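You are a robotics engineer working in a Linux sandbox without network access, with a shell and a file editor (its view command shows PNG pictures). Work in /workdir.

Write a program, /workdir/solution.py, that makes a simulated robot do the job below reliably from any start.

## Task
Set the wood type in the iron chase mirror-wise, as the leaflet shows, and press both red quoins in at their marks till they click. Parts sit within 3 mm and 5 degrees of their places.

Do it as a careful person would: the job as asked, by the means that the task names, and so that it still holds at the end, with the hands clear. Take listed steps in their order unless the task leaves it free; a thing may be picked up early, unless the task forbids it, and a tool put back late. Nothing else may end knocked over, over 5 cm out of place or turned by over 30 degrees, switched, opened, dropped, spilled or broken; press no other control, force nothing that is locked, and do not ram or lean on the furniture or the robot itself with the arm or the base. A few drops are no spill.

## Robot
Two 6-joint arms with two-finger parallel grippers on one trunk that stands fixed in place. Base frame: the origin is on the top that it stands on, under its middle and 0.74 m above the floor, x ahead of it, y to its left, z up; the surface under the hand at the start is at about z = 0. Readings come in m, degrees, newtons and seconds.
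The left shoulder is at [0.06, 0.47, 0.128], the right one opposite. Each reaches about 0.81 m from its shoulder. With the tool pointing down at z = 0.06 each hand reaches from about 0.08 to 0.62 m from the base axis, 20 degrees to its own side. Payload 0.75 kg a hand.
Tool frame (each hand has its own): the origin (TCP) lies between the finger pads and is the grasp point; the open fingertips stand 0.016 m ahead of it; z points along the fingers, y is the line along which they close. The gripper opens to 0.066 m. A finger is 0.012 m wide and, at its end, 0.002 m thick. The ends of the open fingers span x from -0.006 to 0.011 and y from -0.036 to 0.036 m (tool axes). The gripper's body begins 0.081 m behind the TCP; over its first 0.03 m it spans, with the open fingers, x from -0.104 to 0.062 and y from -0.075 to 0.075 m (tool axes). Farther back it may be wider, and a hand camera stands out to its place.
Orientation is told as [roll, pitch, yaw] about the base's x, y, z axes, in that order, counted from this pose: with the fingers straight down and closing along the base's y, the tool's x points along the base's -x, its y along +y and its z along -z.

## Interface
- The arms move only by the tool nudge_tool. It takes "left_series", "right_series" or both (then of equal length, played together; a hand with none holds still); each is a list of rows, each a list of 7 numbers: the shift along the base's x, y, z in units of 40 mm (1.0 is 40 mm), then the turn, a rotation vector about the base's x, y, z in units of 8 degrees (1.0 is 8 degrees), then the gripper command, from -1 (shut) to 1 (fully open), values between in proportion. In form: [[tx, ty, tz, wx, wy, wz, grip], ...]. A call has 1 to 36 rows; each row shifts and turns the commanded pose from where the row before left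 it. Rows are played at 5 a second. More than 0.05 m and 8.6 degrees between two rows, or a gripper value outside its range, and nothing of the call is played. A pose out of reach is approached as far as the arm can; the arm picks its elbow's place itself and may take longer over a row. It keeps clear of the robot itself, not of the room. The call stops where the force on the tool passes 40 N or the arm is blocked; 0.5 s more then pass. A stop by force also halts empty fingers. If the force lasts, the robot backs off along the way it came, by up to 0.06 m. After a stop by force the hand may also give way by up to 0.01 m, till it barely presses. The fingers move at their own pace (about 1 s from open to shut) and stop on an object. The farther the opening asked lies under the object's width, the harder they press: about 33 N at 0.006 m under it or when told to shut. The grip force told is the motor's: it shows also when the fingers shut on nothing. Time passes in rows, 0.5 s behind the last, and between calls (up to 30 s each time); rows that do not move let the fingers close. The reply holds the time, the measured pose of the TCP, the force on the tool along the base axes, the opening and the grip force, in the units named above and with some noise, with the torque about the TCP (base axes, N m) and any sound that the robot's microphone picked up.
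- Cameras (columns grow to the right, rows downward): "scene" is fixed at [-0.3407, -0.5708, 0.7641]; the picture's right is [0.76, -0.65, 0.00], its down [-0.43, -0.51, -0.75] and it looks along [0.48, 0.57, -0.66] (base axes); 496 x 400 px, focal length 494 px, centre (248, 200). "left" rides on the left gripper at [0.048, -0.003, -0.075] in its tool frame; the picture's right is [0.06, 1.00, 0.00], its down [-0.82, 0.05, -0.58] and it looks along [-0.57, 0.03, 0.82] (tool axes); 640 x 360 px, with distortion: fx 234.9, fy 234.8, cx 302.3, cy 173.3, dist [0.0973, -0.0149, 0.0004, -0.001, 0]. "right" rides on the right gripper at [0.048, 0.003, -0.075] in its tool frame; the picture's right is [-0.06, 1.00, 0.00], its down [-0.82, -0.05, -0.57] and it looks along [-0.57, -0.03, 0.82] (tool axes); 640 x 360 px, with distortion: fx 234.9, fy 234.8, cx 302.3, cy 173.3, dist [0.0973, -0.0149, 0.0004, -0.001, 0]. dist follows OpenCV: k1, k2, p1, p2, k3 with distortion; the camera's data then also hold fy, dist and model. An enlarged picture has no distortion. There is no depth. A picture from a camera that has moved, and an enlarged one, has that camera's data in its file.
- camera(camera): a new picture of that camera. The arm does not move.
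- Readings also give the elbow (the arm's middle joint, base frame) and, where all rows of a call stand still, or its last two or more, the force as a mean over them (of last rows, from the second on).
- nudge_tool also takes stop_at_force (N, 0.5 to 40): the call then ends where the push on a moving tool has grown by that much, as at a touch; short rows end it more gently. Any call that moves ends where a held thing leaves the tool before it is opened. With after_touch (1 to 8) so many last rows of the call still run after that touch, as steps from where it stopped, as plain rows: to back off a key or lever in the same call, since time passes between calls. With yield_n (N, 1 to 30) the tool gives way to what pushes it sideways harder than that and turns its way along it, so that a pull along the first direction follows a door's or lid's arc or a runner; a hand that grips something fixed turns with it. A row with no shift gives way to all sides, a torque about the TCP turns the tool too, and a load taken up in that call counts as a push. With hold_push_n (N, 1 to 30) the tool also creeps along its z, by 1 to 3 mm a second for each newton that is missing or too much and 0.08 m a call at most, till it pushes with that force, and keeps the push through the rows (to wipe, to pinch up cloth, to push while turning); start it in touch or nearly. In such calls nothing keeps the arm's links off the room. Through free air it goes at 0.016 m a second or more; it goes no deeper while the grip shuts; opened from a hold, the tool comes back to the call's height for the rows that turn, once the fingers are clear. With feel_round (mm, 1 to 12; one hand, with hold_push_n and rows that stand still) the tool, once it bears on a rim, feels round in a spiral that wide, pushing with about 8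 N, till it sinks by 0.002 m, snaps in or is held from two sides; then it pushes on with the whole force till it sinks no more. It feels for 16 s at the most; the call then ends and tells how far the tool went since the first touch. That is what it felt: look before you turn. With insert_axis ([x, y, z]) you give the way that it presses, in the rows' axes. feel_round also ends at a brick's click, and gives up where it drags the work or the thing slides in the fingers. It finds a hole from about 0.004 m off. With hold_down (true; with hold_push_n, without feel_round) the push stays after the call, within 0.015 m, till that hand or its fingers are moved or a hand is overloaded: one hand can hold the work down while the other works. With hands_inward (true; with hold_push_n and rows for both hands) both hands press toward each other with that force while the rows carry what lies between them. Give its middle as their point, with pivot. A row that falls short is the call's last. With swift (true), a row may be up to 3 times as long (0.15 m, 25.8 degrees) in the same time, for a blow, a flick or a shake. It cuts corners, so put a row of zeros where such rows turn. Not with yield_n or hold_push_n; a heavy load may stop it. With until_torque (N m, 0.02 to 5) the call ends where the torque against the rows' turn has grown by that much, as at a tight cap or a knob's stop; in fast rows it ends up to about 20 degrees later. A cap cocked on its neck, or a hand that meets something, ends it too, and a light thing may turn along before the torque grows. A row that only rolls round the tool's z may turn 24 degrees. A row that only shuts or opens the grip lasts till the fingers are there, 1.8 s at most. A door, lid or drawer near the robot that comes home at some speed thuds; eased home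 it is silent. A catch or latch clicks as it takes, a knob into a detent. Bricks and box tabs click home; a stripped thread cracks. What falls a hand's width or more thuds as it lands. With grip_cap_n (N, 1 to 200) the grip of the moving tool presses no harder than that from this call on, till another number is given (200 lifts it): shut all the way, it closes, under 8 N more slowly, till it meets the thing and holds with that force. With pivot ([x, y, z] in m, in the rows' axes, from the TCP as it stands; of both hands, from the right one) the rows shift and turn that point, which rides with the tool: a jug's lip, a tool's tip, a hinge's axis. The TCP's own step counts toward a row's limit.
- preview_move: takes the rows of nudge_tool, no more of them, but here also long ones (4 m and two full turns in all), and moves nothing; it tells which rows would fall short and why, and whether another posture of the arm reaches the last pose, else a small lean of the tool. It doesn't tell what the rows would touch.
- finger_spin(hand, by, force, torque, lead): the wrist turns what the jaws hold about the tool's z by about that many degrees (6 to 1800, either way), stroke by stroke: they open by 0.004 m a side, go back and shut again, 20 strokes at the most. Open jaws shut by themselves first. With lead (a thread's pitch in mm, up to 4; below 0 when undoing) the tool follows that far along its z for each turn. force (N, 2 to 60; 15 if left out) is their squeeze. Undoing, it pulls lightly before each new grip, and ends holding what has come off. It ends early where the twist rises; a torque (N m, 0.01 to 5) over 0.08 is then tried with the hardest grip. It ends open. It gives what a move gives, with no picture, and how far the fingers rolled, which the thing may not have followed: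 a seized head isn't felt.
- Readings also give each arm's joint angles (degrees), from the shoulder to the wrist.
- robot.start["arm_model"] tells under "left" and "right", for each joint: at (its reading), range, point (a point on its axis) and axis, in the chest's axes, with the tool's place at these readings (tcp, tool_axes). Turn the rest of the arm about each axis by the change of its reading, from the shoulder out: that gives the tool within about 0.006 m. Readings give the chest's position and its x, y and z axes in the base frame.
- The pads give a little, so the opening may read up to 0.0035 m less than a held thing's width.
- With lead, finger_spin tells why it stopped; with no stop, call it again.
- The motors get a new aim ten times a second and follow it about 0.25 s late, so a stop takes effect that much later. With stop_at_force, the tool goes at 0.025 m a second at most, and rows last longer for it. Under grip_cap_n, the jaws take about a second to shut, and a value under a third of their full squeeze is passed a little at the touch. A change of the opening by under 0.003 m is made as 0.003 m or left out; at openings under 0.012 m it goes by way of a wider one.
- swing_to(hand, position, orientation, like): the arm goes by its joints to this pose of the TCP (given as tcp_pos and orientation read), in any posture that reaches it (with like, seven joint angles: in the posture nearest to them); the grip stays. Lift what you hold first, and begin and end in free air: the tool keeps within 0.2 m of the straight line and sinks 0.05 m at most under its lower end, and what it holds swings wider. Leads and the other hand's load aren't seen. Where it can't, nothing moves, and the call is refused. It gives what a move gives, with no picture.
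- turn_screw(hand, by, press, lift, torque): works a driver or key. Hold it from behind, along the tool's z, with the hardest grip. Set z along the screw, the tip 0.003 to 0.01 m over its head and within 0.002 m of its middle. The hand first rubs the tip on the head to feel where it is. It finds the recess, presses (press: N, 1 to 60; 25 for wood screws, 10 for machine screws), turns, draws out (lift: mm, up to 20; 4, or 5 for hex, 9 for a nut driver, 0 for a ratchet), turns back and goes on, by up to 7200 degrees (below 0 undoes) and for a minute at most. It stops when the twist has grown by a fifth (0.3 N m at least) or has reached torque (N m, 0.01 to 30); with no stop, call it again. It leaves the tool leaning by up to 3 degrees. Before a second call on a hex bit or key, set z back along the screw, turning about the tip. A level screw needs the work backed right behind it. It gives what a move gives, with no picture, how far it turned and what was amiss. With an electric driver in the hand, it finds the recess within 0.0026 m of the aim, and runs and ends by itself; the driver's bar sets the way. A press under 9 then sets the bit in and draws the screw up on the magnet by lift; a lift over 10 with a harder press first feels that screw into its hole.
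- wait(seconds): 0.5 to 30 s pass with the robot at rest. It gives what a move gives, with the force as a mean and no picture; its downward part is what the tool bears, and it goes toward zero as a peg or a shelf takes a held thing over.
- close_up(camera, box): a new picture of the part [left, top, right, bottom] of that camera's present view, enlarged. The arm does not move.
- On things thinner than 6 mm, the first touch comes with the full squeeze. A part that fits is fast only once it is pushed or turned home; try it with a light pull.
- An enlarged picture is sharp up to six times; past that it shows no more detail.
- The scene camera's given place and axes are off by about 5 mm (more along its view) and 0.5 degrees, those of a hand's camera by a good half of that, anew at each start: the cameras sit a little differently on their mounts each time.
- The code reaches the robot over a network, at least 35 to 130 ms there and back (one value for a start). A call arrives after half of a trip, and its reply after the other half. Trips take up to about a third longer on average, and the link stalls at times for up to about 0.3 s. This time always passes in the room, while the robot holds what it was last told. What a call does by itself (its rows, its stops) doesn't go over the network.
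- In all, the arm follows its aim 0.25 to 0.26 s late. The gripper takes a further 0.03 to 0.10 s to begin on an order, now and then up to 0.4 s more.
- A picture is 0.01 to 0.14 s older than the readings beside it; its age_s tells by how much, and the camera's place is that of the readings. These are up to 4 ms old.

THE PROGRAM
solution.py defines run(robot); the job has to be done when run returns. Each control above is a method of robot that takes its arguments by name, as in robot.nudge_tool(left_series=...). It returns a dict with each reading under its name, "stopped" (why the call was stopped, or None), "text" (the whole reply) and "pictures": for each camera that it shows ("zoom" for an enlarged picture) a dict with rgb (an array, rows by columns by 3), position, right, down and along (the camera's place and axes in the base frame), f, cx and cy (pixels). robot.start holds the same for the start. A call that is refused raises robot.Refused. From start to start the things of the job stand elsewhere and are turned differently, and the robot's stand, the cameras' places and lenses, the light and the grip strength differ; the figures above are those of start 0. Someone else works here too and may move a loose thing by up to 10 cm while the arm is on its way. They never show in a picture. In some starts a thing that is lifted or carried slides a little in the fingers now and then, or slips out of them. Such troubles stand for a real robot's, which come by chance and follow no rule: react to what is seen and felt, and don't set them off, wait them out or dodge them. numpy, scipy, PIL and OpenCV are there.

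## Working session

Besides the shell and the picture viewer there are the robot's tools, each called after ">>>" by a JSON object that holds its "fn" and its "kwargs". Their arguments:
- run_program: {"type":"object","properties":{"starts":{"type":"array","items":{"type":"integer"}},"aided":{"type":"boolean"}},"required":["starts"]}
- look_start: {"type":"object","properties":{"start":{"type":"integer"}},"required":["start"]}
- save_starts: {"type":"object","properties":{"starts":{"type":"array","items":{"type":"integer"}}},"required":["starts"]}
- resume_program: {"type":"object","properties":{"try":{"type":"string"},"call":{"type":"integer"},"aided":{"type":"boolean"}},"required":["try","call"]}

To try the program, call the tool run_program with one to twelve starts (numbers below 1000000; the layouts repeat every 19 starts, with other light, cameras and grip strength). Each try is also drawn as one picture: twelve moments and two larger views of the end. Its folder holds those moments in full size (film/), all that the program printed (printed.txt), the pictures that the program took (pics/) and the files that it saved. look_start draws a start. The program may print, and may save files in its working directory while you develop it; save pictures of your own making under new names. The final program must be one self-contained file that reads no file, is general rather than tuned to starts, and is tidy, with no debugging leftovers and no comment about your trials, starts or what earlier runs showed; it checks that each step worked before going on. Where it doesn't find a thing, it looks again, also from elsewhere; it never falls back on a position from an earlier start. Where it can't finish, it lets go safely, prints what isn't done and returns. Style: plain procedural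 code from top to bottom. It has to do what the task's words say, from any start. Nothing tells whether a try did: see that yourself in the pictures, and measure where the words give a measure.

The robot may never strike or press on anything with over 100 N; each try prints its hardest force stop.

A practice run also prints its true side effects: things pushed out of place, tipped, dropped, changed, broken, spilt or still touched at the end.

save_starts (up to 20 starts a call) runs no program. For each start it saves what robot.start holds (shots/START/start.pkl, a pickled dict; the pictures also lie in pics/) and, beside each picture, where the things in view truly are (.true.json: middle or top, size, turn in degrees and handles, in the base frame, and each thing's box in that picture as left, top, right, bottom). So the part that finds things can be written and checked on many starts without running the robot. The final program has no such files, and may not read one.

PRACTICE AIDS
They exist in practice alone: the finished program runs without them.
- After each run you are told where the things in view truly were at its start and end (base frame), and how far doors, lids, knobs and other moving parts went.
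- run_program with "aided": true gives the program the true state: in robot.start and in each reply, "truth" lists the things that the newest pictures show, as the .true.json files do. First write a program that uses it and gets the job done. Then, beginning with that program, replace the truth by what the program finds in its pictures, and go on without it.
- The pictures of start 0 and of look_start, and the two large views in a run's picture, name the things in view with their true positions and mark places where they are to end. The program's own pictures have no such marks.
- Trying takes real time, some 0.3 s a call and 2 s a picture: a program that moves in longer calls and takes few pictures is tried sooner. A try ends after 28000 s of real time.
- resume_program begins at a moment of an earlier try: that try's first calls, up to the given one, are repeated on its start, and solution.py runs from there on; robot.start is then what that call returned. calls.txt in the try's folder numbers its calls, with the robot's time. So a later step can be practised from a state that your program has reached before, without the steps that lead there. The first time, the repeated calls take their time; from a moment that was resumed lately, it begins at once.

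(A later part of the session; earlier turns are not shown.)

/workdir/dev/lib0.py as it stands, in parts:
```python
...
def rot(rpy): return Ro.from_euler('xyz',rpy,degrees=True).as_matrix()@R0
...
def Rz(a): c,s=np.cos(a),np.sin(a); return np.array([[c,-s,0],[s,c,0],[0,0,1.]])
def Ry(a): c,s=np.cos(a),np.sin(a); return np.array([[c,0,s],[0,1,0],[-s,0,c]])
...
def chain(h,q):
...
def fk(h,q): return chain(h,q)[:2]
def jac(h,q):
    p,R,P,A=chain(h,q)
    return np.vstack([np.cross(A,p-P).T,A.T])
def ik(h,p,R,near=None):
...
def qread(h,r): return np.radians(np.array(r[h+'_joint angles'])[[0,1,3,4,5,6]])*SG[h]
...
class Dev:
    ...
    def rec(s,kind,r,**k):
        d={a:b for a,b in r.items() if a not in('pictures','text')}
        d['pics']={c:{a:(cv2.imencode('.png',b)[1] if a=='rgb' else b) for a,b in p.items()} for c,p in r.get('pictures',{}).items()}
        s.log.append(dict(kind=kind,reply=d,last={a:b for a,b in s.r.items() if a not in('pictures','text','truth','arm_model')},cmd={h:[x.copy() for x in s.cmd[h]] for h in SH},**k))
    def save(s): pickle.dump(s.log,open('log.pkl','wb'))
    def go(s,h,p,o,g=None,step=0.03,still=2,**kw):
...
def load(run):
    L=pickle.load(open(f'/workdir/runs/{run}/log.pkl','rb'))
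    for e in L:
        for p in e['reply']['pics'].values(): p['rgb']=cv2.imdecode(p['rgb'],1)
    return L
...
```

>>> {"fn": "run_program", "kwargs": {"starts": [0]}}

```text
start 0: the program ran to its end; ended at 131 s after 109 calls; force stops 0; side effects: none; picture: runs/006_start0/film.png
truly, at the start (base frame, m): letter p block middle [0.109, -0.023, 0.012], turned 157.0 degrees; letter o block middle [0.318, 0.181, 0.012], turned 28.0 degrees; letter t block middle [0.366, -0.162, 0.012], turned 69.0 degrees; letter s block middle [0.446, 0.377, 0.012], turned -167.0 degrees; wide spacer middle [0.424, 0.047, 0.008], turned -162.0 degrees; ampersand block middle [0.289, -0.214, 0.012], turned 163.0 degrees; thin reglet middle [0.266, 0.317, 0.008], turned 141.0 degrees; letter p block middle [0.014, 0.31, 0.012], turned 65.0 degrees; letter r block middle [0.504, -0.312, 0.012], turned 177.0 degrees; letter i block middle [0.159, 0.295, 0.012], turned -111.0 degrees; letter n block middle [0.158, -0.152, 0.012], turned -13.0 degrees; letter t block middle [0.097, 0.174, 0.012], turned 144.0 degrees; letter s block middle [0.326, -0.283, 0.012], turned 133.0 degrees; narrow spacer middle [0.147, 0.074, 0.008], turned 179.0 degrees; thick reglet middle [0.056, -0.241, 0.008], turned -98.0 degrees; wedge quoin middle [0.386, 0.152, 0.008], turned -175.0 degrees
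truly, at the end (base frame, m): letter p block middle [0.109, -0.023, 0.012], turned 157.0 degrees; letter o block middle [0.318, 0.181, 0.012], turned 28.0 degrees; letter t block middle [0.366, -0.162, 0.012], turned 69.0 degrees; letter s block middle [0.446, 0.377, 0.012], turned -167.0 degrees; wide spacer middle [0.424, 0.047, 0.008], turned -162.0 degrees; ampersand block middle [0.289, -0.214, 0.012], turned 163.0 degrees; thin reglet middle [0.266, 0.317, 0.008], turned 141.0 degrees; letter p block middle [0.014, 0.31, 0.012], turned 65.0 degrees; letter r block middle [0.504, -0.312, 0.012], turned 177.0 degrees; letter i block middle [0.159, 0.295, 0.012], turned -111.0 degrees; letter n block middle [0.158, -0.152, 0.012], turned -13.0 degrees; letter t block middle [0.097, 0.174, 0.012], turned 144.0 degrees; letter s block middle [0.326, -0.283, 0.012], turned 133.0 degrees; narrow spacer middle [0.147, 0.074, 0.008], turned 179.0 degrees; thick reglet middle [0.056, -0.241, 0.008], turned -98.0 degrees; wedge quoin middle [0.386, 0.152, 0.008], turned -175.0 degrees
.4, -3.2] 89.4
ax1 cmd [290.  12.  80.] err [-0.2  3.3 -2.6] dq [ 0.53 -0.38  1.2  -0.9  -0.62  0.73] F [-5.1, 10.0, -1.8] 90.2
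ax1 cmd [290.  10.  80.] err [0.1 3.3 0.6] dq [ 0.53 -0.78  1.19 -0.9  -0.61  0.83] F [-6.2, 12.4, -2.1] 90.9
ax1 cmd [290.   8.  80.] err [-0.1  3.7  0.1] dq [ 0.53 -0.78  1.4  -0.9  -0.72  0.73] F [-5.8, 12.4, -2.2] 91.7
ax1 cmd [290.   6.  80.] err [-0.3  2.8  0.5] dq [ 0.43 -0.58  1.01 -1.   -0.42  0.73] F [-5.8, 13.4, -2.4] 92.5
ax1 cmd [290.   4.  80.] err [-0.3  3.4  0.1] dq [ 0.53 -0.69  1.33 -1.   -0.63  0.73] F [-5.9, 12.7, -2.0] 93.3
ax1 cmd [290.   2.  80.] err [0.  3.2 0.3] dq [ 0.53 -0.81  1.36 -1.   -0.65  0.73] F [-6.0, 13.5, -1.8] 94.1
ax1 cmd [290.   0.  80.] err [0.2 3.  0.5] dq [ 0.52 -0.73  1.2  -1.   -0.57  0.72] F [-6.5, 13.0, -1.6] 94.8
ax1 cmd [290.  -2.  80.] err [-0.4  2.6  0.7] dq [ 0.42 -0.75  1.15 -1.   -0.5   0.62] F [-5.5, 13.3, -2.5] 95.6
ax1 cmd [290.  -4.  80.] err [-0.3  3.3  0. ] dq [ 0.52 -0.78  1.41 -1.   -0.63  0.62] F [-5.7, 13.0, -2.4] 96.3
ax1 cmd [290.  -6.  80.] err [0.6 3.  0.6] dq [ 0.51 -0.71  1.19 -1.   -0.57  0.71] F [-6.6, 13.7, -2.2] 97.1
ax1 cmd [290.  -8.  80.] err [0.6 2.8 0.9] dq [ 0.5  -0.66  1.07 -1.   -0.42  0.7 ] F [-6.2, 14.2, -1.9] 97.9
ax1 cmd [290.  -6.  80.] err [ 0.3  1.2 -0.8] dq [ 0.41 -0.11  0.39 -1.   -0.17  0.61] F [2.0, -4.9, 3.2] 98.6
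ax1 cmd [290.  -4.  80.] err [-0.6  0.8 -3.8] dq [ 0.32  0.32  0.21 -1.   -0.03  0.52] F [2.6, -6.7, 2.7] 99.4
ax1 cmd [290.  -2.  80.] err [-2.   1.4 -8.6] dq [ 0.22  0.75  0.35 -1.    0.    0.42] F [5.0, -10.3, 1.5] 100.2
ax1 cmd [290.   0.  80.] err [ -2.4   0.8 -11.5] dq [ 0.12  1.17  0.1  -1.    0.03  0.32] F [5.6, -11.7, 0.4] 100.9
yaw0 cmd [290.   0.  80.] err [ -1.2   3.1 -13.5] dq [-0.28  1.17  0.6   0.7  -0.17 -0.18] F [4.0, -7.7, -0.5] 104.3
yaw90 cmd [290.   0.  80.] err [-1.3  2.1 -1.9] dq [-0.38  1.07 -1.5   0.9   2.33 -0.38] F [-5.6, 11.3, -2.7] 107.6
wait cmd [290.   0.  80.] err [-1.2  1.9 -1.7] dq [-0.38  1.17 -1.6   0.9   2.33 -0.38] F [-4.8, 11.0, -1.0] 109.2
wait cmd [290.   0.  80.] err [-1.1  1.6 -1.6] dq [-0.38  1.17 -1.7   0.9   2.43 -0.38] F [-3.6, 6.9, -0.4] 111.7
wait cmd [290.   0.  80.] err [-1.   1.4 -1.6] dq [-0.38  1.27 -1.8   0.9   2.43 -0.38] F [-2.0, 4.5, -0.4] 117.3
wait cmd [290.   0.  80.] err [-0.8  1.5 -2.6] dq [-0.38  1.37 -1.9   0.8   2.53 -0.38] F [-1.7, 3.8, 1.0] 127.8
yaw0 cmd [290.   0.  80.] err [ -1.8   1.8 -13.3] dq [-0.38  1.37  0.2   0.7   0.03 -0.48] F [3.0, -6.7, -1.3] 131.2
```

```bash
cd /workdir; cat runs/006_start0/printed.txt | sed 's/  */ /g'
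```

```text
arr cmd [290. 0. 80.] err [-0.6 3.7 0.2] dq [-0.08 -0.73 1.2 0.7 -0.37 -0.28] F [-4.3, 9.8, -0.8] 3.8
yaw-90 cmd [290. 0. 80.] err [-1.9 1.7 0.5] dq [ 0.02 -0.43 0.7 -0.4 -0.17 0.22] F [-3.3, 4.5, 1.1] 7.1
wait cmd [290. 0. 80.] err [-1.8 1.6 0.3] dq [ 0.02 -0.43 0.7 -0.4 -0.17 0.22] F [-1.6, 3.5, 1.7] 8.7
wait cmd [290. 0. 80.] err [-1.6 1.5 0. ] dq [ 0.02 -0.43 0.7 -0.4 -0.17 0.22] F [-2.1, 3.7, 1.7] 11.2
wait cmd [290. 0. 80.] err [-1.4 1.2 -0.7] dq [ 0.02 -0.33 0.7 -0.4 -0.27 0.22] F [-1.8, 4.1, 1.4] 16.8
wait cmd [290. 0. 80.] err [-1.2 1.2 -1.8] dq [ 0.12 -0.13 0.7 -0.4 -0.27 0.22] F [-1.4, 2.4, 1.0] 27.3
ax2 cmd [290. 0. 82.] err [-1.3 1.4 -3.8] dq [ 0.12 -0.05 0.94 -0.4 -0.6 0.22] F [-2.5, 6.6, -2.2] 28.1
ax2 cmd [290. 0. 84.] err [-2.1 2.1 -5.2] dq [ 0.12 0.03 0.99 -0.5 -0.52 0.22] F [-5.6, 9.9, -2.6] 29.0
ax2 cmd [290. 0. 86.] err [-2. 1.4 -4.9] dq [ 0.12 0.11 0.84 -0.8 -0.45 0.32] F [-5.1, 10.0, -2.1] 29.8
ax2 cmd [290. 0. 88.] err [-2.2 2. -6.1] dq [ 0.12 0.19 0.99 -0.8 -0.48 0.32] F [-4.6, 9.7, -3.0] 30.5
ax2 cmd [290. 0. 90.] err [-2.5 2.1 -7.5] dq [ 0.22 0.26 1.05 -0.8 -0.51 0.32] F [-5.4, 8.9, -3.0] 31.3
ax2 cmd [290. 0. 92.] err [-2.2 1.9 -8.2] dq [ 0.22 0.33 1.12 -0.8 -0.54 0.32] F [-4.8, 8.6, -2.9] 32.0
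ax2 cmd [290. 0. 94.] err [-2.2 2.2 -8.8] dq [ 0.22 0.29 1.08 -0.8 -0.48 0.32] F [-3.8, 7.6, -3.0] 32.8
ax2 cmd [290. 0. 96.] err [-2.6 2.7 -9.6] dq [ 0.22 0.36 1.16 -0.8 -0.52 0.32] F [-4.4, 8.1, -3.4] 33.6
ax2 cmd [290. 0. 98.] err [ -2.1 2.3 -10.2] dq [ 0.22 0.42 1.13 -0.8 -0.55 0.32] F [-3.5, 7.5, -4.1] 34.3
ax2 cmd [290. 0. 100.] err [ -2.1 1.7 -10.2] dq [ 0.22 0.48 1.11 -0.8 -0.69 0.32] F [-1.3, 3.7, -2.4] 35.1
ax2 cmd [290. 0. 102.] err [ -2.2 2.3 -11.1] dq [ 0.22 0.54 1.2 -0.8 -0.54 0.32] F [-3.2, 6.8, -3.9] 35.9
ax2 cmd [290. 0. 104.] err [ -2. 2.1 -10.2] dq [ 0.22 0.59 0.99 -0.8 -0.38 0.32] F [-4.4, 8.3, -3.9] 36.7
ax2 cmd [290. 0. 102.] err [-1.9 2.1 -8. ] dq [ 0.22 0.54 0.6 -0.8 -0.04 0.32] F [-2.6, 4.9, -2.9] 37.4
ax2 cmd [290. 0. 100.] err [-1.5 0.9 -5.9] dq [ 0.22 0.48 0.31 -0.8 0.01 0.32] F [3.0, -7.2, 1.6] 38.2
ax2 cmd [290. 0. 98.] err [-0.8 0.5 -4.1] dq [ 0.22 0.42 0.03 -0.8 0.05 0.42] F [3.3, -7.5, 2.6] 38.9
ax2 cmd [290. 0. 96.] err [-0.7 -0. -3.4] dq [ 0.22 0.36 0.06 -0.8 -0.02 0.42] F [2.8, -6.3, 2.9] 39.7
ax2 cmd [290. 0. 94.] err [-0.5 -0.2 -1.7] dq [ 0.22 0.29 -0.12 -0.8 0.22 0.42] F [3.1, -6.1, 3.7] 40.5
ax2 cmd [290. 0. 92.] err [-1.1 0.7 -3.5] dq [ 0.22 0.23 0.22 -0.9 0.06 0.42] F [2.0, -6.0, 2.1] 41.2
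ax2 cmd [290. 0. 90.] err [-0.9 0.6 -2.3] dq [ 0.22 0.16 0.15 -0.9 0.09 0.42] F [3.4, -6.5, 2.5] 42.0
ax2 cmd [290. 0. 88.] err [-0.6 0.2 -1.6] dq [ 0.32 0.09 0.09 -0.9 0.02 0.42] F [1.9, -6.8, 3.1] 42.7
ax2 cmd [290. 0. 86.] err [-1.1 0.9 -2. ] dq [ 0.32 0.11 0.34 -0.9 -0.05 0.42] F [2.3, -5.5, 2.8] 43.5
ax2 cmd [290. 0. 84.] err [-0.7 0.3 -0.2] dq [ 0.32 0.03 0.09 -0.9 0.08 0.42] F [1.6, -4.7, 3.4] 44.2
ax2 cmd [290. 0. 82.] err [-1. 0.9 -0.8] dq [ 0.32 -0.05 0.34 -0.9 -0.1 0.42] F [2.2, -5.0, 4.1] 45.0
ax2 cmd [290. 0. 80.] err [-0.8 0.5 0.9] dq [ 0.32 -0.13 0.1 -0.9 0.13 0.42] F [1.1, -2.2, 3.4] 45.8
ax2 cmd [290. 0. 78.] err [-0.9 0.5 0.5] dq [ 0.32 -0.21 0.26 -0.9 -0.05 0.42] F [1.8, -4.5, 2.8] 46.5
ax2 cmd [290. 0. 76.] err [-0.5 0.5 1.1] dq [ 0.32 -0.3 0.32 -0.9 -0.13 0.42] F [1.5, -3.4, 3.5] 47.3
ax2 cmd [290. 0. 74.] err [-0.9 0.7 1.5] dq [ 0.32 -0.39 0.39 -0.9 -0.11 0.42] F [1.4, -4.3, 3.8] 48.0
ax2 cmd [290. 0. 72.] err [-0.8 0.5 3.2] dq [ 0.32 -0.48 0.17 -0.9 0.11 0.42] F [-0.5, 0.2, 3.1] 48.8
ax2 cmd [290. 0. 74.] err [-0.9 0.6 0.6] dq [ 0.32 -0.29 0.49 -0.9 -0.21 0.42] F [2.5, -3.7, 2.7] 49.5
ax2 cmd [290. 0. 76.] err [-1. 0.9 -1.5] dq [ 0.32 -0.2 0.72 -0.9 -0.43 0.42] F [-4.2, 8.9, -0.8] 50.3
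ax2 cmd [290. 0. 78.] err [-1.4 1.8 -3.4] dq [ 0.32 -0.11 0.96 -0.9 -0.55 0.42] F [-4.9, 9.8, -1.4] 51.1
ax2 cmd [290. 0. 80.] err [-1.3 2. -4.3] dq [ 0.32 -0.03 1. -0.9 -0.47 0.42] F [-5.3, 9.6, -2.0] 51.8
ax0 cmd [292. 0. 80.] err [-2.9 2. -4. ] dq [ 0.13 -0.23 1.27 -0.9 -0.63 0.33] F [-5.7, 10.9, -2.7] 52.6
ax0 cmd [294. 0. 80.] err [-3. 2.1 -2.1] dq [ 0.13 -0.44 1.34 -0.9 -0.59 0.33] F [-5.8, 11.6, -2.9] 53.3
ax0 cmd [296. 0. 80.] err [-2.7 1.5 0.6] dq [ 0.14 -0.66 1.12 -0.9 -0.46 0.34] F [-6.3, 13.0, -1.8] 54.1
ax0 cmd [298. 0. 80.] err [-2.8 1.3 -0.2] dq [ 0.14 -0.57 1.1 -0.9 -0.53 0.34] F [-6.1, 13.9, -2.1] 54.9
ax0 cmd [300. 0. 80.] err [-2.7 1. 0.3] dq [ 0.15 -0.59 0.99 -0.9 -0.4 0.35] F [-7.6, 13.6, -2.4] 55.6
ax0 cmd [302. 0. 80.] err [-3.1 1.4 0.1] dq [ 0.16 -0.71 1.28 -0.9 -0.57 0.36] F [-6.7, 14.3, -1.6] 56.5
ax0 cmd [304. 0. 80.] err [-3.1 0.6 0.1] dq [ 0.06 -0.54 1.08 -0.9 -0.55 0.26] F [-6.6, 13.9, -1.7] 57.2
ax0 cmd [306. 0. 80.] err [-3.5 1.2 0.6] dq [ 0.07 -0.66 1.19 -0.9 -0.52 0.27] F [-7.2, 13.9, -1.2] 58.0
ax0 cmd [308. 0. 80.] err [-2.9 1.4 -0.7] dq [ 0.18 -0.59 1.2 -0.9 -0.61 0.28] F [-8.0, 13.5, -2.2] 58.7
ax0 cmd [310. 0. 80.] err [-2.7 0.8 -0.5] dq [ 0.09 -0.53 1.02 -0.9 -0.49 0.29] F [-7.4, 13.2, -1.4] 59.5
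ax0 cmd [312. 0. 80.] err [-2.4 1.6 0. ] dq [ 0.2 -0.66 1.24 -0.9 -0.58 0.4 ] F [-8.2, 14.0, -1.3] 60.2
ax0 cmd [314. 0. 80.] err [-3.2 1.5 0.4] dq [ 0.11 -0.7 1.27 -0.9 -0.47 0.31] F [-8.4, 12.7, -2.1] 61.0
ax0 cmd [312. 0. 80.] err [-0.7 1. -0.1] dq [ 0.3 -0.26 0.54 -0.9 -0.28 0.5 ] F [-3.4, 6.1, 0.2] 61.8
ax0 cmd [310. 0. 80.] err [ 1.1 1.5 -1.2] dq [ 0.49 -0.03 0.32 -0.9 -0.09 0.69] F [3.5, -6.6, 3.4] 62.5
ax0 cmd [308. 0. 80.] err [ 0.8 1.7 -3.8] dq [ 0.48 0.21 0.3 -0.9 -0.11 0.68] F [4.6, -6.6, 2.9] 63.3
ax0 cmd [306. 0. 80.] err [ 1.9 2.2 -5.2] dq [ 0.67 0.54 0.19 -0.9 0.08 0.77] F [3.6, -8.2, 2.6] 64.0
ax0 cmd [304. 0. 80.] err [ 1.8 2. -6.7] dq [ 0.56 0.76 0.08 -0.9 0.05 0.76] F [5.8, -8.6, 2.1] 64.8
ax0 cmd [302. 0. 80.] err [ 1. 2.5 -10. ] dq [ 0.56 0.99 0.28 -0.9 -0.07 0.76] F [5.2, -9.7, 2.2] 65.8
ax0 cmd [300. 0. 80.] err [ 1.2 2.2 -11.1] dq [ 0.55 1.21 0.09 -0.9 0. 0.75] F [6.6, -11.6, 1.5] 66.6
ax0 cmd [298. 0. 80.] err [ 0.7 2.6 -13.6] dq [ 0.54 1.43 0.2 -0.9 -0.03 0.74] F [7.8, -11.7, 1.8] 67.3
ax0 cmd [296. 0. 80.] err [ 0.7 2.7 -15.4] dq [ 0.54 1.54 0.12 -0.9 -0.06 0.74] F [7.1, -13.5, 1.1] 68.1
ax0 cmd [294. 0. 80.] err [ 0.3 3.8 -17.8] dq [ 0.53 1.76 0.34 -0.9 0.01 0.83] F [7.7, -15.1, 0.7] 68.8
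ax0 cmd [292. 0. 80.] err [ 0.6 3.1 -18.3] dq [ 0.53 1.97 0.07 -0.9 0.07 0.73] F [8.4, -13.9, -0.8] 69.6
ax0 cmd [290. 0. 80.] err [ 1. 3.5 -19.6] dq [ 0.62 2.07 0.2 -0.9 0.03 0.82] F [8.7, -15.9, -0.6] 70.3
ax0 cmd [288. 0. 80.] err [ 0.7 3. -19.6] dq [ 0.52 2.08 0.14 -0.9 -0.01 0.72] F [8.3, -14.4, 0.4] 71.1
ax0 cmd [286. 0. 80.] err [ 0.6 3.9 -19.7] dq [ 0.62 1.98 0.38 -0.9 -0.16 0.82] F [8.6, -15.2, 0.6] 71.9
ax0 cmd [284. 0. 80.] err [ 0.9 3.2 -19.9] dq [ 0.62 2.08 0.22 -0.9 -0.1 0.72] F [8.0, -16.0, -0.8] 72.6
ax0 cmd [282. 0. 80.] err [ 0. 3. -18.7] dq [ 0.52 1.98 0.18 -0.9 -0.05 0.72] F [8.5, -15.4, -1.1] 73.4
ax0 cmd [284. 0. 80.] err [ -2.1 3.1 -18.5] dq [ 0.32 1.68 0.62 -0.9 -0.2 0.52] F [3.7, -10.2, -3.3] 74.1
ax0 cmd [286. 0. 80.] err [ -3.5 3.5 -18.4] dq [ 0.22 1.48 0.98 -0.9 -0.36 0.42] F [-0.3, -0.7, -3.9] 74.9
ax0 cmd [288. 0. 80.] err [ -4. 3.2 -17.3] dq [ 0.12 1.28 1.14 -0.9 -0.51 0.32] F [-3.0, 2.4, -4.7] 75.6
ax0 cmd [290. 0. 80.] err [ -3.6 2.7 -14.3] dq [ 0.12 0.97 1. -0.9 -0.47 0.32] F [-2.6, 4.6, -4.0] 76.4
ax1 cmd [290. 2. 80.] err [ -2. 1.2 -14.1] dq [ 0.23 1.39 0.26 -0.9 -0.15 0.43] F [3.9, -10.0, -0.5] 77.2
ax1 cmd [290. 4. 80.] err [ -2.8 1.5 -17.1] dq [ 0.13 1.81 0.13 -0.9 -0.03 0.33] F [6.2, -15.4, -0.3] 77.9
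ax1 cmd [290. 6. 80.] err [ -2.7 1.1 -18.5] dq [ 0.13 2.12 -0.09 -0.9 0.08 0.33] F [7.0, -16.2, -0.6] 78.7
ax1 cmd [290. 8. 80.] err [ -3.1 1.7 -18.8] dq [ 0.13 2.02 0.2 -0.9 -0.02 0.33] F [7.7, -15.0, -0.6] 79.4
ax1 cmd [290. 10. 80.] err [ -2.5 1.2 -18. ] dq [ 0.13 2.12 -0.21 -0.9 0.29 0.43] F [7.1, -15.1, -0.5] 80.2
ax1 cmd [290. 12. 80.] err [ -2.8 1.6 -17.7] dq [ 0.13 2.02 0. -0.9 0.18 0.43] F [7.0, -15.3, -0.7] 81.0
ax1 cmd [290. 14. 80.] err [ -2. 1. -18.3] dq [ 0.23 2.21 -0.18 -0.9 0.17 0.43] F [6.8, -15.5, 0.0] 81.8
ax1 cmd [290. 16. 80.] err [ -2.3 0.9 -18.1] dq [ 0.13 2.1 -0.16 -0.9 0.06 0.43] F [6.9, -15.4, 0.2] 82.6
ax1 cmd [290. 18. 80.] err [ -2.7 0.9 -18.2] dq [ 0.13 2.08 -0.13 -0.9 0.15 0.43] F [6.8, -14.9, -0.4] 83.3
ax1 cmd [290. 20. 80.] err [ -2.8 1.2 -18.1] dq [ 0.13 2.06 0.11 -0.9 0.02 0.43] F [6.3, -13.9, -0.1] 84.1
ax1 cmd [290. 22. 80.] err [ -2.4 1.9 -17.5] dq [ 0.22 1.94 0.06 -0.9 0.1 0.52] F [7.2, -13.5, -0.6] 84.9
ax1 cmd [290. 24. 80.] err [ -2.8 1.5 -17.8] dq [ 0.12 2.02 0.11 -0.9 0.07 0.42] F [7.3, -15.0, -1.4] 85.6
ax1 cmd [290. 22. 80.] err [ -2.8 3.5 -17.7] dq [ 0.22 1.54 0.76 -0.9 -0.2 0.52] F [3.7, -5.0, -2.4] 86.4
ax1 cmd [290. 20. 80.] err [ -2.5 4.7 -16.6] dq [ 0.33 1.16 1.31 -0.9 -0.48 0.63] F [-1.2, 2.8, -4.3] 87.1
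ax1 cmd [290. 18. 80.] err [ -0.8 3.8 -11.9] dq [ 0.43 0.78 1.07 -0.9 -0.45 0.73] F [-2.1, 5.4, -3.4] 87.9
ax1 cmd [290. 16. 80.] err [-0.4 4. -8.9] dq [ 0.53 0.4 1.14 -0.9 -0.54 0.83] F [-3.7, 6.6, -2.9] 88.7
ax1 cmd [290. 14. 80.] err [-0.8 3.8 -6.1] dq [ 0.43 0.01 1.32 -0.9 -0.63 0.73] F [-4.0, 9.4, -3.2] 89.4
ax1 cmd [290. 12. 80.] err [-0.2 3.3 -2.6] dq [ 0.53 -0.38 1.2 -0.9 -0.62 0.73] F [-5.1, 10.0, -1.8] 90.2
ax1 cmd [290. 10. 80.] err [0.1 3.3 0.6] dq [ 0.53 -0.78 1.19 -0.9 -0.61 0.83] F [-6.2, 12.4, -2.1] 90.9
ax1 cmd [290. 8. 80.] err [-0.1 3.7 0.1] dq [ 0.53 -0.78 1.4 -0.9 -0.72 0.73] F [-5.8, 12.4, -2.2] 91.7
ax1 cmd [290. 6. 80.] err [-0.3 2.8 0.5] dq [ 0.43 -0.58 1.01 -1. -0.42 0.73] F [-5.8, 13.4, -2.4] 92.5
ax1 cmd [290. 4. 80.] err [-0.3 3.4 0.1] dq [ 0.53 -0.69 1.33 -1. -0.63 0.73] F [-5.9, 12.7, -2.0] 93.3
ax1 cmd [290. 2. 80.] err [0. 3.2 0.3] dq [ 0.53 -0.81 1.36 -1. -0.65 0.73] F [-6.0, 13.5, -1.8] 94.1
ax1 cmd [290. 0. 80.] err [0.2 3. 0.5] dq [ 0.52 -0.73 1.2 -1. -0.57 0.72] F [-6.5, 13.0, -1.6] 94.8
ax1 cmd [290. -2. 80.] err [-0.4 2.6 0.7] dq [ 0.42 -0.75 1.15 -1. -0.5 0.62] F [-5.5, 13.3, -2.5] 95.6
ax1 cmd [290. -4. 80.] err [-0.3 3.3 0. ] dq [ 0.52 -0.78 1.41 -1. -0.63 0.62] F [-5.7, 13.0, -2.4] 96.3
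ax1 cmd [290. -6. 80.] err [0.6 3. 0.6] dq [ 0.51 -0.71 1.19 -1. -0.57 0.71] F [-6.6, 13.7, -2.2] 97.1
ax1 cmd [290. -8. 80.] err [0.6 2.8 0.9] dq [ 0.5 -0.66 1.07 -1. -0.42 0.7 ] F [-6.2, 14.2, -1.9] 97.9
ax1 cmd [290. -6. 80.] err [ 0.3 1.2 -0.8] dq [ 0.41 -0.11 0.39 -1. -0.17 0.61] F [2.0, -4.9, 3.2] 98.6
ax1 cmd [290. -4. 80.] err [-0.6 0.8 -3.8] dq [ 0.32 0.32 0.21 -1. -0.03 0.52] F [2.6, -6.7, 2.7] 99.4
ax1 cmd [290. -2. 80.] err [-2. 1.4 -8.6] dq [ 0.22 0.75 0.35 -1. 0. 0.42] F [5.0, -10.3, 1.5] 100.2
ax1 cmd [290. 0. 80.] err [ -2.4 0.8 -11.5] dq [ 0.12 1.17 0.1 -1. 0.03 0.32] F [5.6, -11.7, 0.4] 100.9
yaw0 cmd [290. 0. 80.] err [ -1.2 3.1 -13.5] dq [-0.28 1.17 0.6 0.7 -0.17 -0.18] F [4.0, -7.7, -0.5] 104.3
yaw90 cmd [290. 0. 80.] err [-1.3 2.1 -1.9] dq [-0.38 1.07 -1.5 0.9 2.33 -0.38] F [-5.6, 11.3, -2.7] 107.6
wait cmd [290. 0. 80.] err [-1.2 1.9 -1.7] dq [-0.38 1.17 -1.6 0.9 2.33 -0.38] F [-4.8, 11.0, -1.0] 109.2
wait cmd [290. 0. 80.] err [-1.1 1.6 -1.6] dq [-0.38 1.17 -1.7 0.9 2.43 -0.38] F [-3.6, 6.9, -0.4] 111.7
wait cmd [290. 0. 80.] err [-1. 1.4 -1.6] dq [-0.38 1.27 -1.8 0.9 2.43 -0.38] F [-2.0, 4.5, -0.4] 117.3
wait cmd [290. 0. 80.] err [-0.8 1.5 -2.6] dq [-0.38 1.37 -1.9 0.8 2.53 -0.38] F [-1.7, 3.8, 1.0] 127.8
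yaw0 cmd [290. 0. 80.] err [ -1.8 1.8 -13.3] dq [-0.38 1.37 0.2 0.7 0.03 -0.48] F [3.0, -6.7, -1.3] 131.2
```

```bash
cd /workdir; cat > dev/stiff.py <<'E'
import sys; sys.path.insert(0,'/workdir/dev')
from lib0 import *
from scipy.optimize import least_squares
def gfeat(h,q):
    p,R,P,A=chain(h,q);g=np.array([0,0,-9.81]);out=np.zeros((6,6))
    U=Rz(q[0])@Ry(q[1]);F=U@Ry(q[2])
    for k,(v,n) in enumerate([(U[:,2],2),(U[:,0],2),(F[:,2],3),(R[:,2],6),(R[:,0],6),(R[:,1],6)]):
        for j in range(n): out[j,k]=np.cross(v,g)@A[j]
    return out
if __name__=='__main__':
  for h in('left','right'):
    D=[]
    for run in('005_start0','006_start0'):
        for e in pickle.load(open(f'runs/{run}/log.pkl','rb')):
            if e['kind']=='move' and e['h']==h:
                r=e['reply'];q=qread(h,r)
                if np.degrees(q[2])<40: continue
                D.append((e['cmd'][h],q,jac(h,q).T@np.r_[r[h+'_wrist_force'],r[h+'_wrist_torque']],gfeat(h,q)))
    def parts(x):
        E=np.array([ik(h,c[0]+x[:3]/1000,c[1]@Ro.from_rotvec(x[3:6],degrees=True).as_matrix())-q for c,q,t,g in D])
        Gv=np.array([g@x[12:18] for c,q,t,g in D]);T=np.array([t for c,q,t,g in D])
        return E,Gv,T
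    def res(x):
        E,Gv,T=parts(x);return np.r_[np.degrees(E+Gv/x[6:12]+T/x[6:12]).ravel(),x[:6]*0.01]
    s=least_squares(res,np.r_[np.zeros(6),43,265,227,78,37,10,np.zeros(6)],loss='soft_l1',f_scale=0.2)
    print(h,'cmd0',s.x[:6],'\nK',s.x[6:12],'\ngrav',s.x[12:],'\nres',s.fun[:-6].reshape(-1,6).std(0))
    E,Gv,T=parts(s.x)
    print('tau pct',np.percentile(T,[3,15,85,97],axis=0));print('e-sag pct',np.degrees(np.percentile(E+Gv/s.x[6:12],[3,15,85,97],axis=0)))
E
time python3 dev/stiff.py
```

```text
Traceback (most recent call last):
  File "/workdir/dev/stiff.py", line 25, in <module>
    s=least_squares(res,np.r_[np.zeros(6),43,265,227,78,37,10,np.zeros(6)],loss='soft_l1',f_scale=0.2)
    return func(*args, **kwargs)
    result = trf(vector_fun.fun, vector_fun.jac, x0, f0, J0, lb, ub, ftol, xtol,
                 gtol, max_nfev, x_scale, loss_function, tr_solver,
                 tr_options.copy(), verbose, callback=callback_wrapped)
    return trf_no_bounds(
        fun, jac, x0, f0, J0, ftol, xtol, gtol, max_nfev, x_scale,
        loss_function, tr_solver, tr_options, verbose, callback=callback)
    f_new = fun(x_new)
    self._update_fun()
    ~~~~~~~~~~~~~~~~^^
    self.f = self.fun_wrapped(xp_copy(self.x))
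             ~~~~~~~~~~~~~~~~^^^^^^^^^^^^^^^^^
    return np.atleast_1d(self.fun(x))
                         ~~~~~~~~^^^
    return self.f(x, *self.args, **self.kwargs)
           ~~~~~~^^^^^^^^^^^^^^^^^^^^^^^^^^^^^^
  File "/workdir/dev/stiff.py", line 24, in res
    E,Gv,T=parts(x);return np.r_[np.degrees(E+Gv/x[6:12]+T/x[6:12]).ravel(),x[:6]*0.01]
           ~~~~~^^^
  File "/workdir/dev/stiff.py", line 20, in parts
    E=np.array([ik(h,c[0]+x[:3]/1000,c[1]@Ro.from_rotvec(x[3:6],degrees=True).as_matrix())-q for c,q,t,g in D])
                ~~~~~~~~~~~~~~~~~~~~~~~~~~~~~~~~~~~~~~~~~~~~~~~~~~~~~~~~~~~~~~~~~~~~~~~~~~^~
TypeError: unsupported operand type(s) for -: 'NoneType' and 'float'

real	0m0.677s
user	0m0.704s
sys	0m0.125s
```

```bash
cd /workdir; python3 - <<'E'
s=open('dev/stiff.py').read()
s=s.replace("E=np.array([ik(h,c[0]+x[:3]/1000,c[1]@Ro.from_rotvec(x[3:6],degrees=True).as_matrix())-q for c,q,t,g in D])","E=E0+np.array([Ji@np.r_[x[:3]/1000,c[1]@np.radians(x[3:6])] for (c,q,t,g),Ji in zip(D,JI)])")
s=s.replace("    def parts(x):","    E0=np.array([ik(h,*c)-q for c,q,t,g in D]);JI=[np.linalg.inv(jac(h,q)) for c,q,t,g in D]\n    def parts(x):")
s=s.replace("<40:","<48:")
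open('dev/stiff.py','w').write(s)
E
time python3 dev/stiff.py
```

```text
left cmd0 [-0.0743  0.1435  8.072   0.334  -1.1503  0.0575] 
K [   251.2829  68277.9285    396.5357    186.2121 104379.7615     15.2171] 
grav [-144.5088  320.4258    0.1169    0.1621   -0.0102    0.024 ] 
res [0.1621 1.0633 0.2429 0.1428 0.3086 0.2189]
tau pct [[-0.6277 -1.8246 -4.3324 -0.2276 -3.2674 -0.0472]
 [-0.3438 -1.3987 -3.9531 -0.1134 -3.0154 -0.0271]
 [ 0.3513  1.7106  3.9215  0.1677  2.5784  0.0336]
 [ 0.6371  2.1206  4.1736  0.2389  2.927   0.0466]]
e-sag pct [[-0.3154 -1.92   -0.7942 -0.3033 -0.5378 -0.4658]
 [-0.2149 -1.6181 -0.623  -0.0603 -0.2738 -0.251 ]
 [ 0.1811  0.9321  0.5378  0.1333  0.4004  0.193 ]
 [ 0.2656  1.252   0.812   0.2687  0.5205  0.3922]]
right cmd0 [ 1.3861  0.3156  4.4854  0.2063 -0.8315  0.116 ] 
K [ 9.5093e+02  9.7038e+08  5.4665e+02 -1.4974e+03  1.4653e+09  1.0688e+01] 
grav [1790529.2014 2269453.256        0.7619      -2.4339       0.0053       0.0101] 
res [0.2661 1.0981 0.6237 0.2204 0.403  0.3483]
tau pct [[-0.8146 -1.3794 -4.2082 -0.2131 -3.1647 -0.074 ]
 [-0.5637 -0.8655 -3.7449 -0.1222 -2.6382 -0.0428]
 [ 0.4186  1.4374  3.4702  0.1825  2.2066  0.0508]
 [ 0.7843  2.1849  4.1303  0.271   2.9101  0.0806]]
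e-sag pct [[-0.5046 -1.2619 -1.1434 -0.3711 -0.6668 -0.6609]
 [-0.2776 -0.8336 -0.5471 -0.1951 -0.4196 -0.4569]
 [ 0.2352  1.6049  0.5899  0.222   0.4233  0.4306]
 [ 0.5126  2.1254  1.4781  0.4402  0.7097  0.6944]]
real	0m2.385s
user	0m3.701s
sys	0m0.088s
```

```bash
cd /workdir; cat >> dev/lib0.py <<'E'
def qfine(h,r):
    q0=qread(h,r);q=q0.copy();p=np.array(r[h+'_tcp_pos']);R=rot(r[h+'_orientation']);el=np.array(r[h+'_elbow'])
    for _ in range(2):
        pp,RR,P,A=chain(h,q);J=jac(h,q);Je=np.zeros((3,6));Je[:,:2]=np.cross(A[:2],P[2]-P[:2]).T
        M=np.vstack([J[:3]/1e-4,J[3:]/1e-3,Je/1e-4,np.eye(6)/1e-3])
        b=np.r_[(p-pp)/1e-4,Ro.from_matrix(R@RR.T).as_rotvec()/1e-3,(el-P[2])/1e-4,(q0-q)/1e-3]
        q=q+np.linalg.lstsq(M,b,rcond=None)[0]
    return q
def goq(s,h,qs,g=None,**kw):
    if g is None: g=s.g[h]
    s.g[h]=g;rows=[];p0,R0_=s.cmd[h]
    for q in qs:
        p,R=fk(h,q);rows.append(list((p-p0)/0.04)+list(Ro.from_matrix(R@R0_.T).as_rotvec(degrees=True)/8)+[g]);p0,R0_=p,R
    r=s.robot.nudge_tool(**{h+'_series':rows},**kw);s.cmd[h]=[p0,R0_];s.r=r;s.rec('move',r,h=h);return r
Dev.goq=goq
E
cat > solution.py <<'E'
import sys; sys.path.insert(0,'/workdir/dev')
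from lib0 import *
def run(robot):
    d=Dev(robot);d.verbose=False
    h='left'
    d.go('right',[0.35,-0.4,0.2],[0,0,0])
    d.go(h,[0.29,0.0,0.12],[0,0,-90])
    q=ik(h,*d.cmd[h])
    for j in range(6):
        for s in(1,-1):
            q=q.copy();q[j]+=s*np.radians(4.5 if j==1 else 3);d.goq(h,[q,q]);a=qfine(h,d.r)
            out=[];e0=np.degrees(q-a)[j]
            for st in [0,0]+[0.1]*6+[0.2]*3+[0.4]*2:
                q=q.copy();q[j]+=s*np.radians(st);d.goq(h,[q]);b=qfine(h,d.r);out.append(s*np.degrees(b-a)[j]);a=b
            print(j,s,'e0 %.2f'%e0,'e1 %.2f'%np.degrees(q-a)[j],' '.join('%.2f'%x for x in out))
    d.save()
E
```

```text
(no output)
```

>>> {"fn": "run_program", "kwargs": {"starts": [0,1]}}

```text
start 0: the program ran to its end; ended at 136 s after 170 calls; force stops 0; side effects: none; picture: runs/007_start0/film.png
truly, at the start (base frame, m): letter p block middle [0.109, -0.023, 0.012], turned 157.0 degrees; letter o block middle [0.318, 0.181, 0.012], turned 28.0 degrees; letter t block middle [0.366, -0.162, 0.012], turned 69.0 degrees; letter s block middle [0.446, 0.377, 0.012], turned -167.0 degrees; wide spacer middle [0.424, 0.047, 0.008], turned -162.0 degrees; ampersand block middle [0.289, -0.214, 0.012], turned 163.0 degrees; thin reglet middle [0.266, 0.317, 0.008], turned 141.0 degrees; letter p block middle [0.014, 0.31, 0.012], turned 65.0 degrees; letter r block middle [0.504, -0.312, 0.012], turned 177.0 degrees; letter i block middle [0.159, 0.295, 0.012], turned -111.0 degrees; letter n block middle [0.158, -0.152, 0.012], turned -13.0 degrees; letter t block middle [0.097, 0.174, 0.012], turned 144.0 degrees; letter s block middle [0.326, -0.283, 0.012], turned 133.0 degrees; narrow spacer middle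 [0.147, 0.074, 0.008], turned 179.0 degrees; thick reglet middle [0.056, -0.241, 0.008], turned -98.0 degrees; wedge quoin middle [0.386, 0.152, 0.008], turned -175.0 degrees
truly, at the end (base frame, m): letter p block middle [0.109, -0.023, 0.012], turned 157.0 degrees; letter o block middle [0.318, 0.181, 0.012], turned 28.0 degrees; letter t block middle [0.366, -0.162, 0.012], turned 69.0 degrees; letter s block middle [0.446, 0.377, 0.012], turned -167.0 degrees; wide spacer middle [0.424, 0.047, 0.008], turned -162.0 degrees; ampersand block middle [0.289, -0.214, 0.012], turned 163.0 degrees; thin reglet middle [0.266, 0.317, 0.008], turned 141.0 degrees; letter p block middle [0.014, 0.31, 0.012], turned 65.0 degrees; letter r block middle [0.504, -0.312, 0.012], turned 177.0 degrees; letter i block middle [0.159, 0.295, 0.012], turned -111.0 degrees; letter n block middle [0.158, -0.152, 0.012], turned -13.0 degrees; letter t block middle [0.097, 0.174, 0.012], turned 144.0 degrees; letter s block middle [0.326, -0.283, 0.012], turned 133.0 degrees; narrow spacer middle [0.147, 0.074, 0.008], turned 179.0 degrees; thick reglet middle [0.056, -0.241, 0.008], turned -98.0 degrees; wedge quoin middle [0.386, 0.152, 0.008], turned -175.0 degrees
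0 1 e0 0.15 e1 0.02 0.01 0.01 0.14 0.21 0.15 0.04 0.21 0.05 0.23 0.30 0.09 0.48 0.22
0 -1 e0 -0.56 e1 -0.52 0.01 0.01 0.01 0.20 0.08 0.19 0.06 0.07 0.23 0.23 0.11 0.47 0.36
1 1 e0 0.86 e1 0.96 0.02 0.12 0.01 0.01 0.52 0.00 0.02 0.03 0.08 0.32 0.12 0.60 0.05
1 -1 e0 -2.06 e1 -1.84 0.19 0.01 0.01 0.07 0.01 0.02 0.36 0.16 0.01 0.46 0.02 0.28 0.59
2 1 e0 -0.59 e1 -0.64 0.04 -0.01 0.41 0.12 -0.02 -0.01 -0.01 0.03 0.22 0.08 0.06 0.49 0.66
2 -1 e0 -0.88 e1 -0.92 0.04 0.08 0.04 0.05 0.04 0.30 0.25 0.09 0.00 0.04 0.01 0.81 0.21
3 1 e0 1.00 e1 1.26 0.06 0.02 0.00 -0.02 0.00 0.38 0.03 0.08 0.17 0.22 0.20 0.22 0.36
3 -1 e0 0.65 e1 0.70 0.01 -0.00 -0.00 0.01 0.13 -0.09 0.57 0.10 -0.02 0.00 0.19 0.58 0.57
4 1 e0 0.43 e1 0.27 0.01 0.01 0.03 -0.01 0.16 0.01 0.30 0.02 0.29 0.01 0.07 0.55 0.71
4 -1 e0 -0.15 e1 -0.47 0.03 0.01 0.01 0.02 -0.00 0.76 0.06 0.01 -0.01 0.24 0.01 0.22 0.34
5 1 e0 0.08 e1 0.18 0.06 0.01 0.00 0.24 -0.00 0.00 0.19 -0.00 0.41 0.20 0.00 0.39 0.40
5 -1 e0 -0.32 e1 -0.45 0.00 -0.00 0.00 -0.00 -0.00 0.46 -0.00 0.00 0.45 0.00 0.35 0.25 0.35

start 1: the program ran to its end; ended at 138 s after 170 calls; force stops 0; side effects: none; picture: runs/007_start1/film.png
truly, at the start (base frame, m): letter p block middle [0.139, -0.233, 0.012], turned -25.0 degrees; letter o block middle [0.191, 0.216, 0.012], turned 89.0 degrees; letter t block middle [0.452, -0.183, 0.012], turned 75.0 degrees; letter s block middle [0.035, 0.294, 0.012], turned -61.0 degrees; wide spacer middle [0.335, 0.281, 0.008], turned 119.0 degrees; ampersand block middle [0.174, -0.119, 0.012], turned 169.0 degrees; thin reglet middle [0.402, 0.249, 0.008], turned 90.0 degrees; letter p block middle [0.305, 0.2, 0.012], turned -90.0 degrees; letter r block middle [0.148, 0.0, 0.012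], turned 123.0 degrees; letter i block middle [0.273, 0.293, 0.012], turned -33.0 degrees; letter n block middle [0.454, -0.032, 0.012], turned 158.0 degrees; letter t block middle [0.048, 0.107, 0.012], turned 30.0 degrees; narrow spacer middle [0.082, 0.216, 0.008], turned -137.0 degrees; thick reglet middle [0.416, -0.308, 0.008], turned 169.0 degrees; wedge quoin middle [0.43, 0.099, 0.008], turned -100.0 degrees; wedge quoin middle [0.448, -0.107, 0.008], turned 113.0 degrees
truly, at the end (base frame, m): letter p block middle [0.139, -0.233, 0.012], turned -25.0 degrees; letter o block middle [0.191, 0.216, 0.012], turned 89.0 degrees; letter t block middle [0.452, -0.183, 0.012], turned 75.0 degrees; letter s block middle [0.035, 0.294, 0.012], turned -61.0 degrees; wide spacer middle [0.335, 0.281, 0.008], turned 119.0 degrees; ampersand block middle [0.174, -0.119, 0.012], turned 169.0 degrees; thin reglet middle [0.402, 0.249, 0.008], turned 90.0 degrees; letter p block middle [0.305, 0.2, 0.012], turned -90.0 degrees; letter r block middle [0.148, 0.0, 0.012], turned 123.0 degrees; letter i block middle [0.273, 0.293, 0.012], turned -33.0 degrees; letter n block middle [0.454, -0.032, 0.012], turned 158.0 degrees; letter t block middle [0.048, 0.107, 0.012], turned 30.0 degrees; narrow spacer middle [0.082, 0.216, 0.008], turned -137.0 degrees; thick reglet middle [0.416, -0.308, 0.008], turned 169.0 degrees; wedge quoin middle [0.43, 0.099, 0.008], turned -100.0 degrees; wedge quoin middle [0.448, -0.107, 0.008], turned 113.0 degrees
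0 1 e0 -0.22 e1 -0.14 0.01 0.01 0.00 0.08 0.08 0.24 0.08 0.06 0.20 0.21 0.18 0.41 0.37
0 -1 e0 -0.72 e1 -0.62 0.03 0.00 0.16 0.16 0.23 0.02 0.03 0.23 0.13 0.22 0.23 0.28 0.36
1 1 e0 0.64 e1 0.45 0.06 0.01 0.02 0.12 0.08 0.14 0.01 0.11 0.02 0.62 0.00 0.30 0.69
1 -1 e0 -2.29 e1 -1.67 0.21 0.01 0.03 0.20 0.00 0.23 0.44 0.24 0.01 0.19 0.03 0.51 0.52
2 1 e0 -0.44 e1 -1.32 0.01 0.02 0.18 0.52 0.05 -0.01 0.19 0.01 0.45 0.17 0.37 0.21 0.71
2 -1 e0 -1.80 e1 -1.44 0.12 0.05 0.44 0.24 0.24 0.02 0.18 0.04 0.10 0.19 0.35 0.29 0.11
3 1 e0 1.27 e1 1.38 0.01 -0.01 0.01 0.26 -0.00 0.26 -0.02 0.20 0.05 0.26 0.25 0.57 0.07
3 -1 e0 0.70 e1 0.80 0.10 0.01 0.11 0.06 0.17 0.01 0.16 0.02 0.17 0.17 0.18 0.93 0.01
4 1 e0 -0.17 e1 -0.03 0.00 -0.03 0.01 -0.00 0.00 0.01 0.50 0.02 0.01 0.15 0.05 0.28 0.86
4 -1 e0 -0.36 e1 -0.36 0.04 0.07 0.01 -0.00 0.30 0.33 -0.00 -0.01 0.03 0.79 0.03 0.02 0.41
5 1 e0 -0.30 e1 -0.30 0.00 -0.00 0.00 0.15 0.05 -0.01 0.19 -0.00 0.10 0.30 0.31 0.15 0.75
5 -1 e0 -0.40 e1 -0.88 0.00 0.00 0.02 -0.00 -0.00 0.20 0.00 0.00 -0.00 0.40 0.29 0.30 0.31
```

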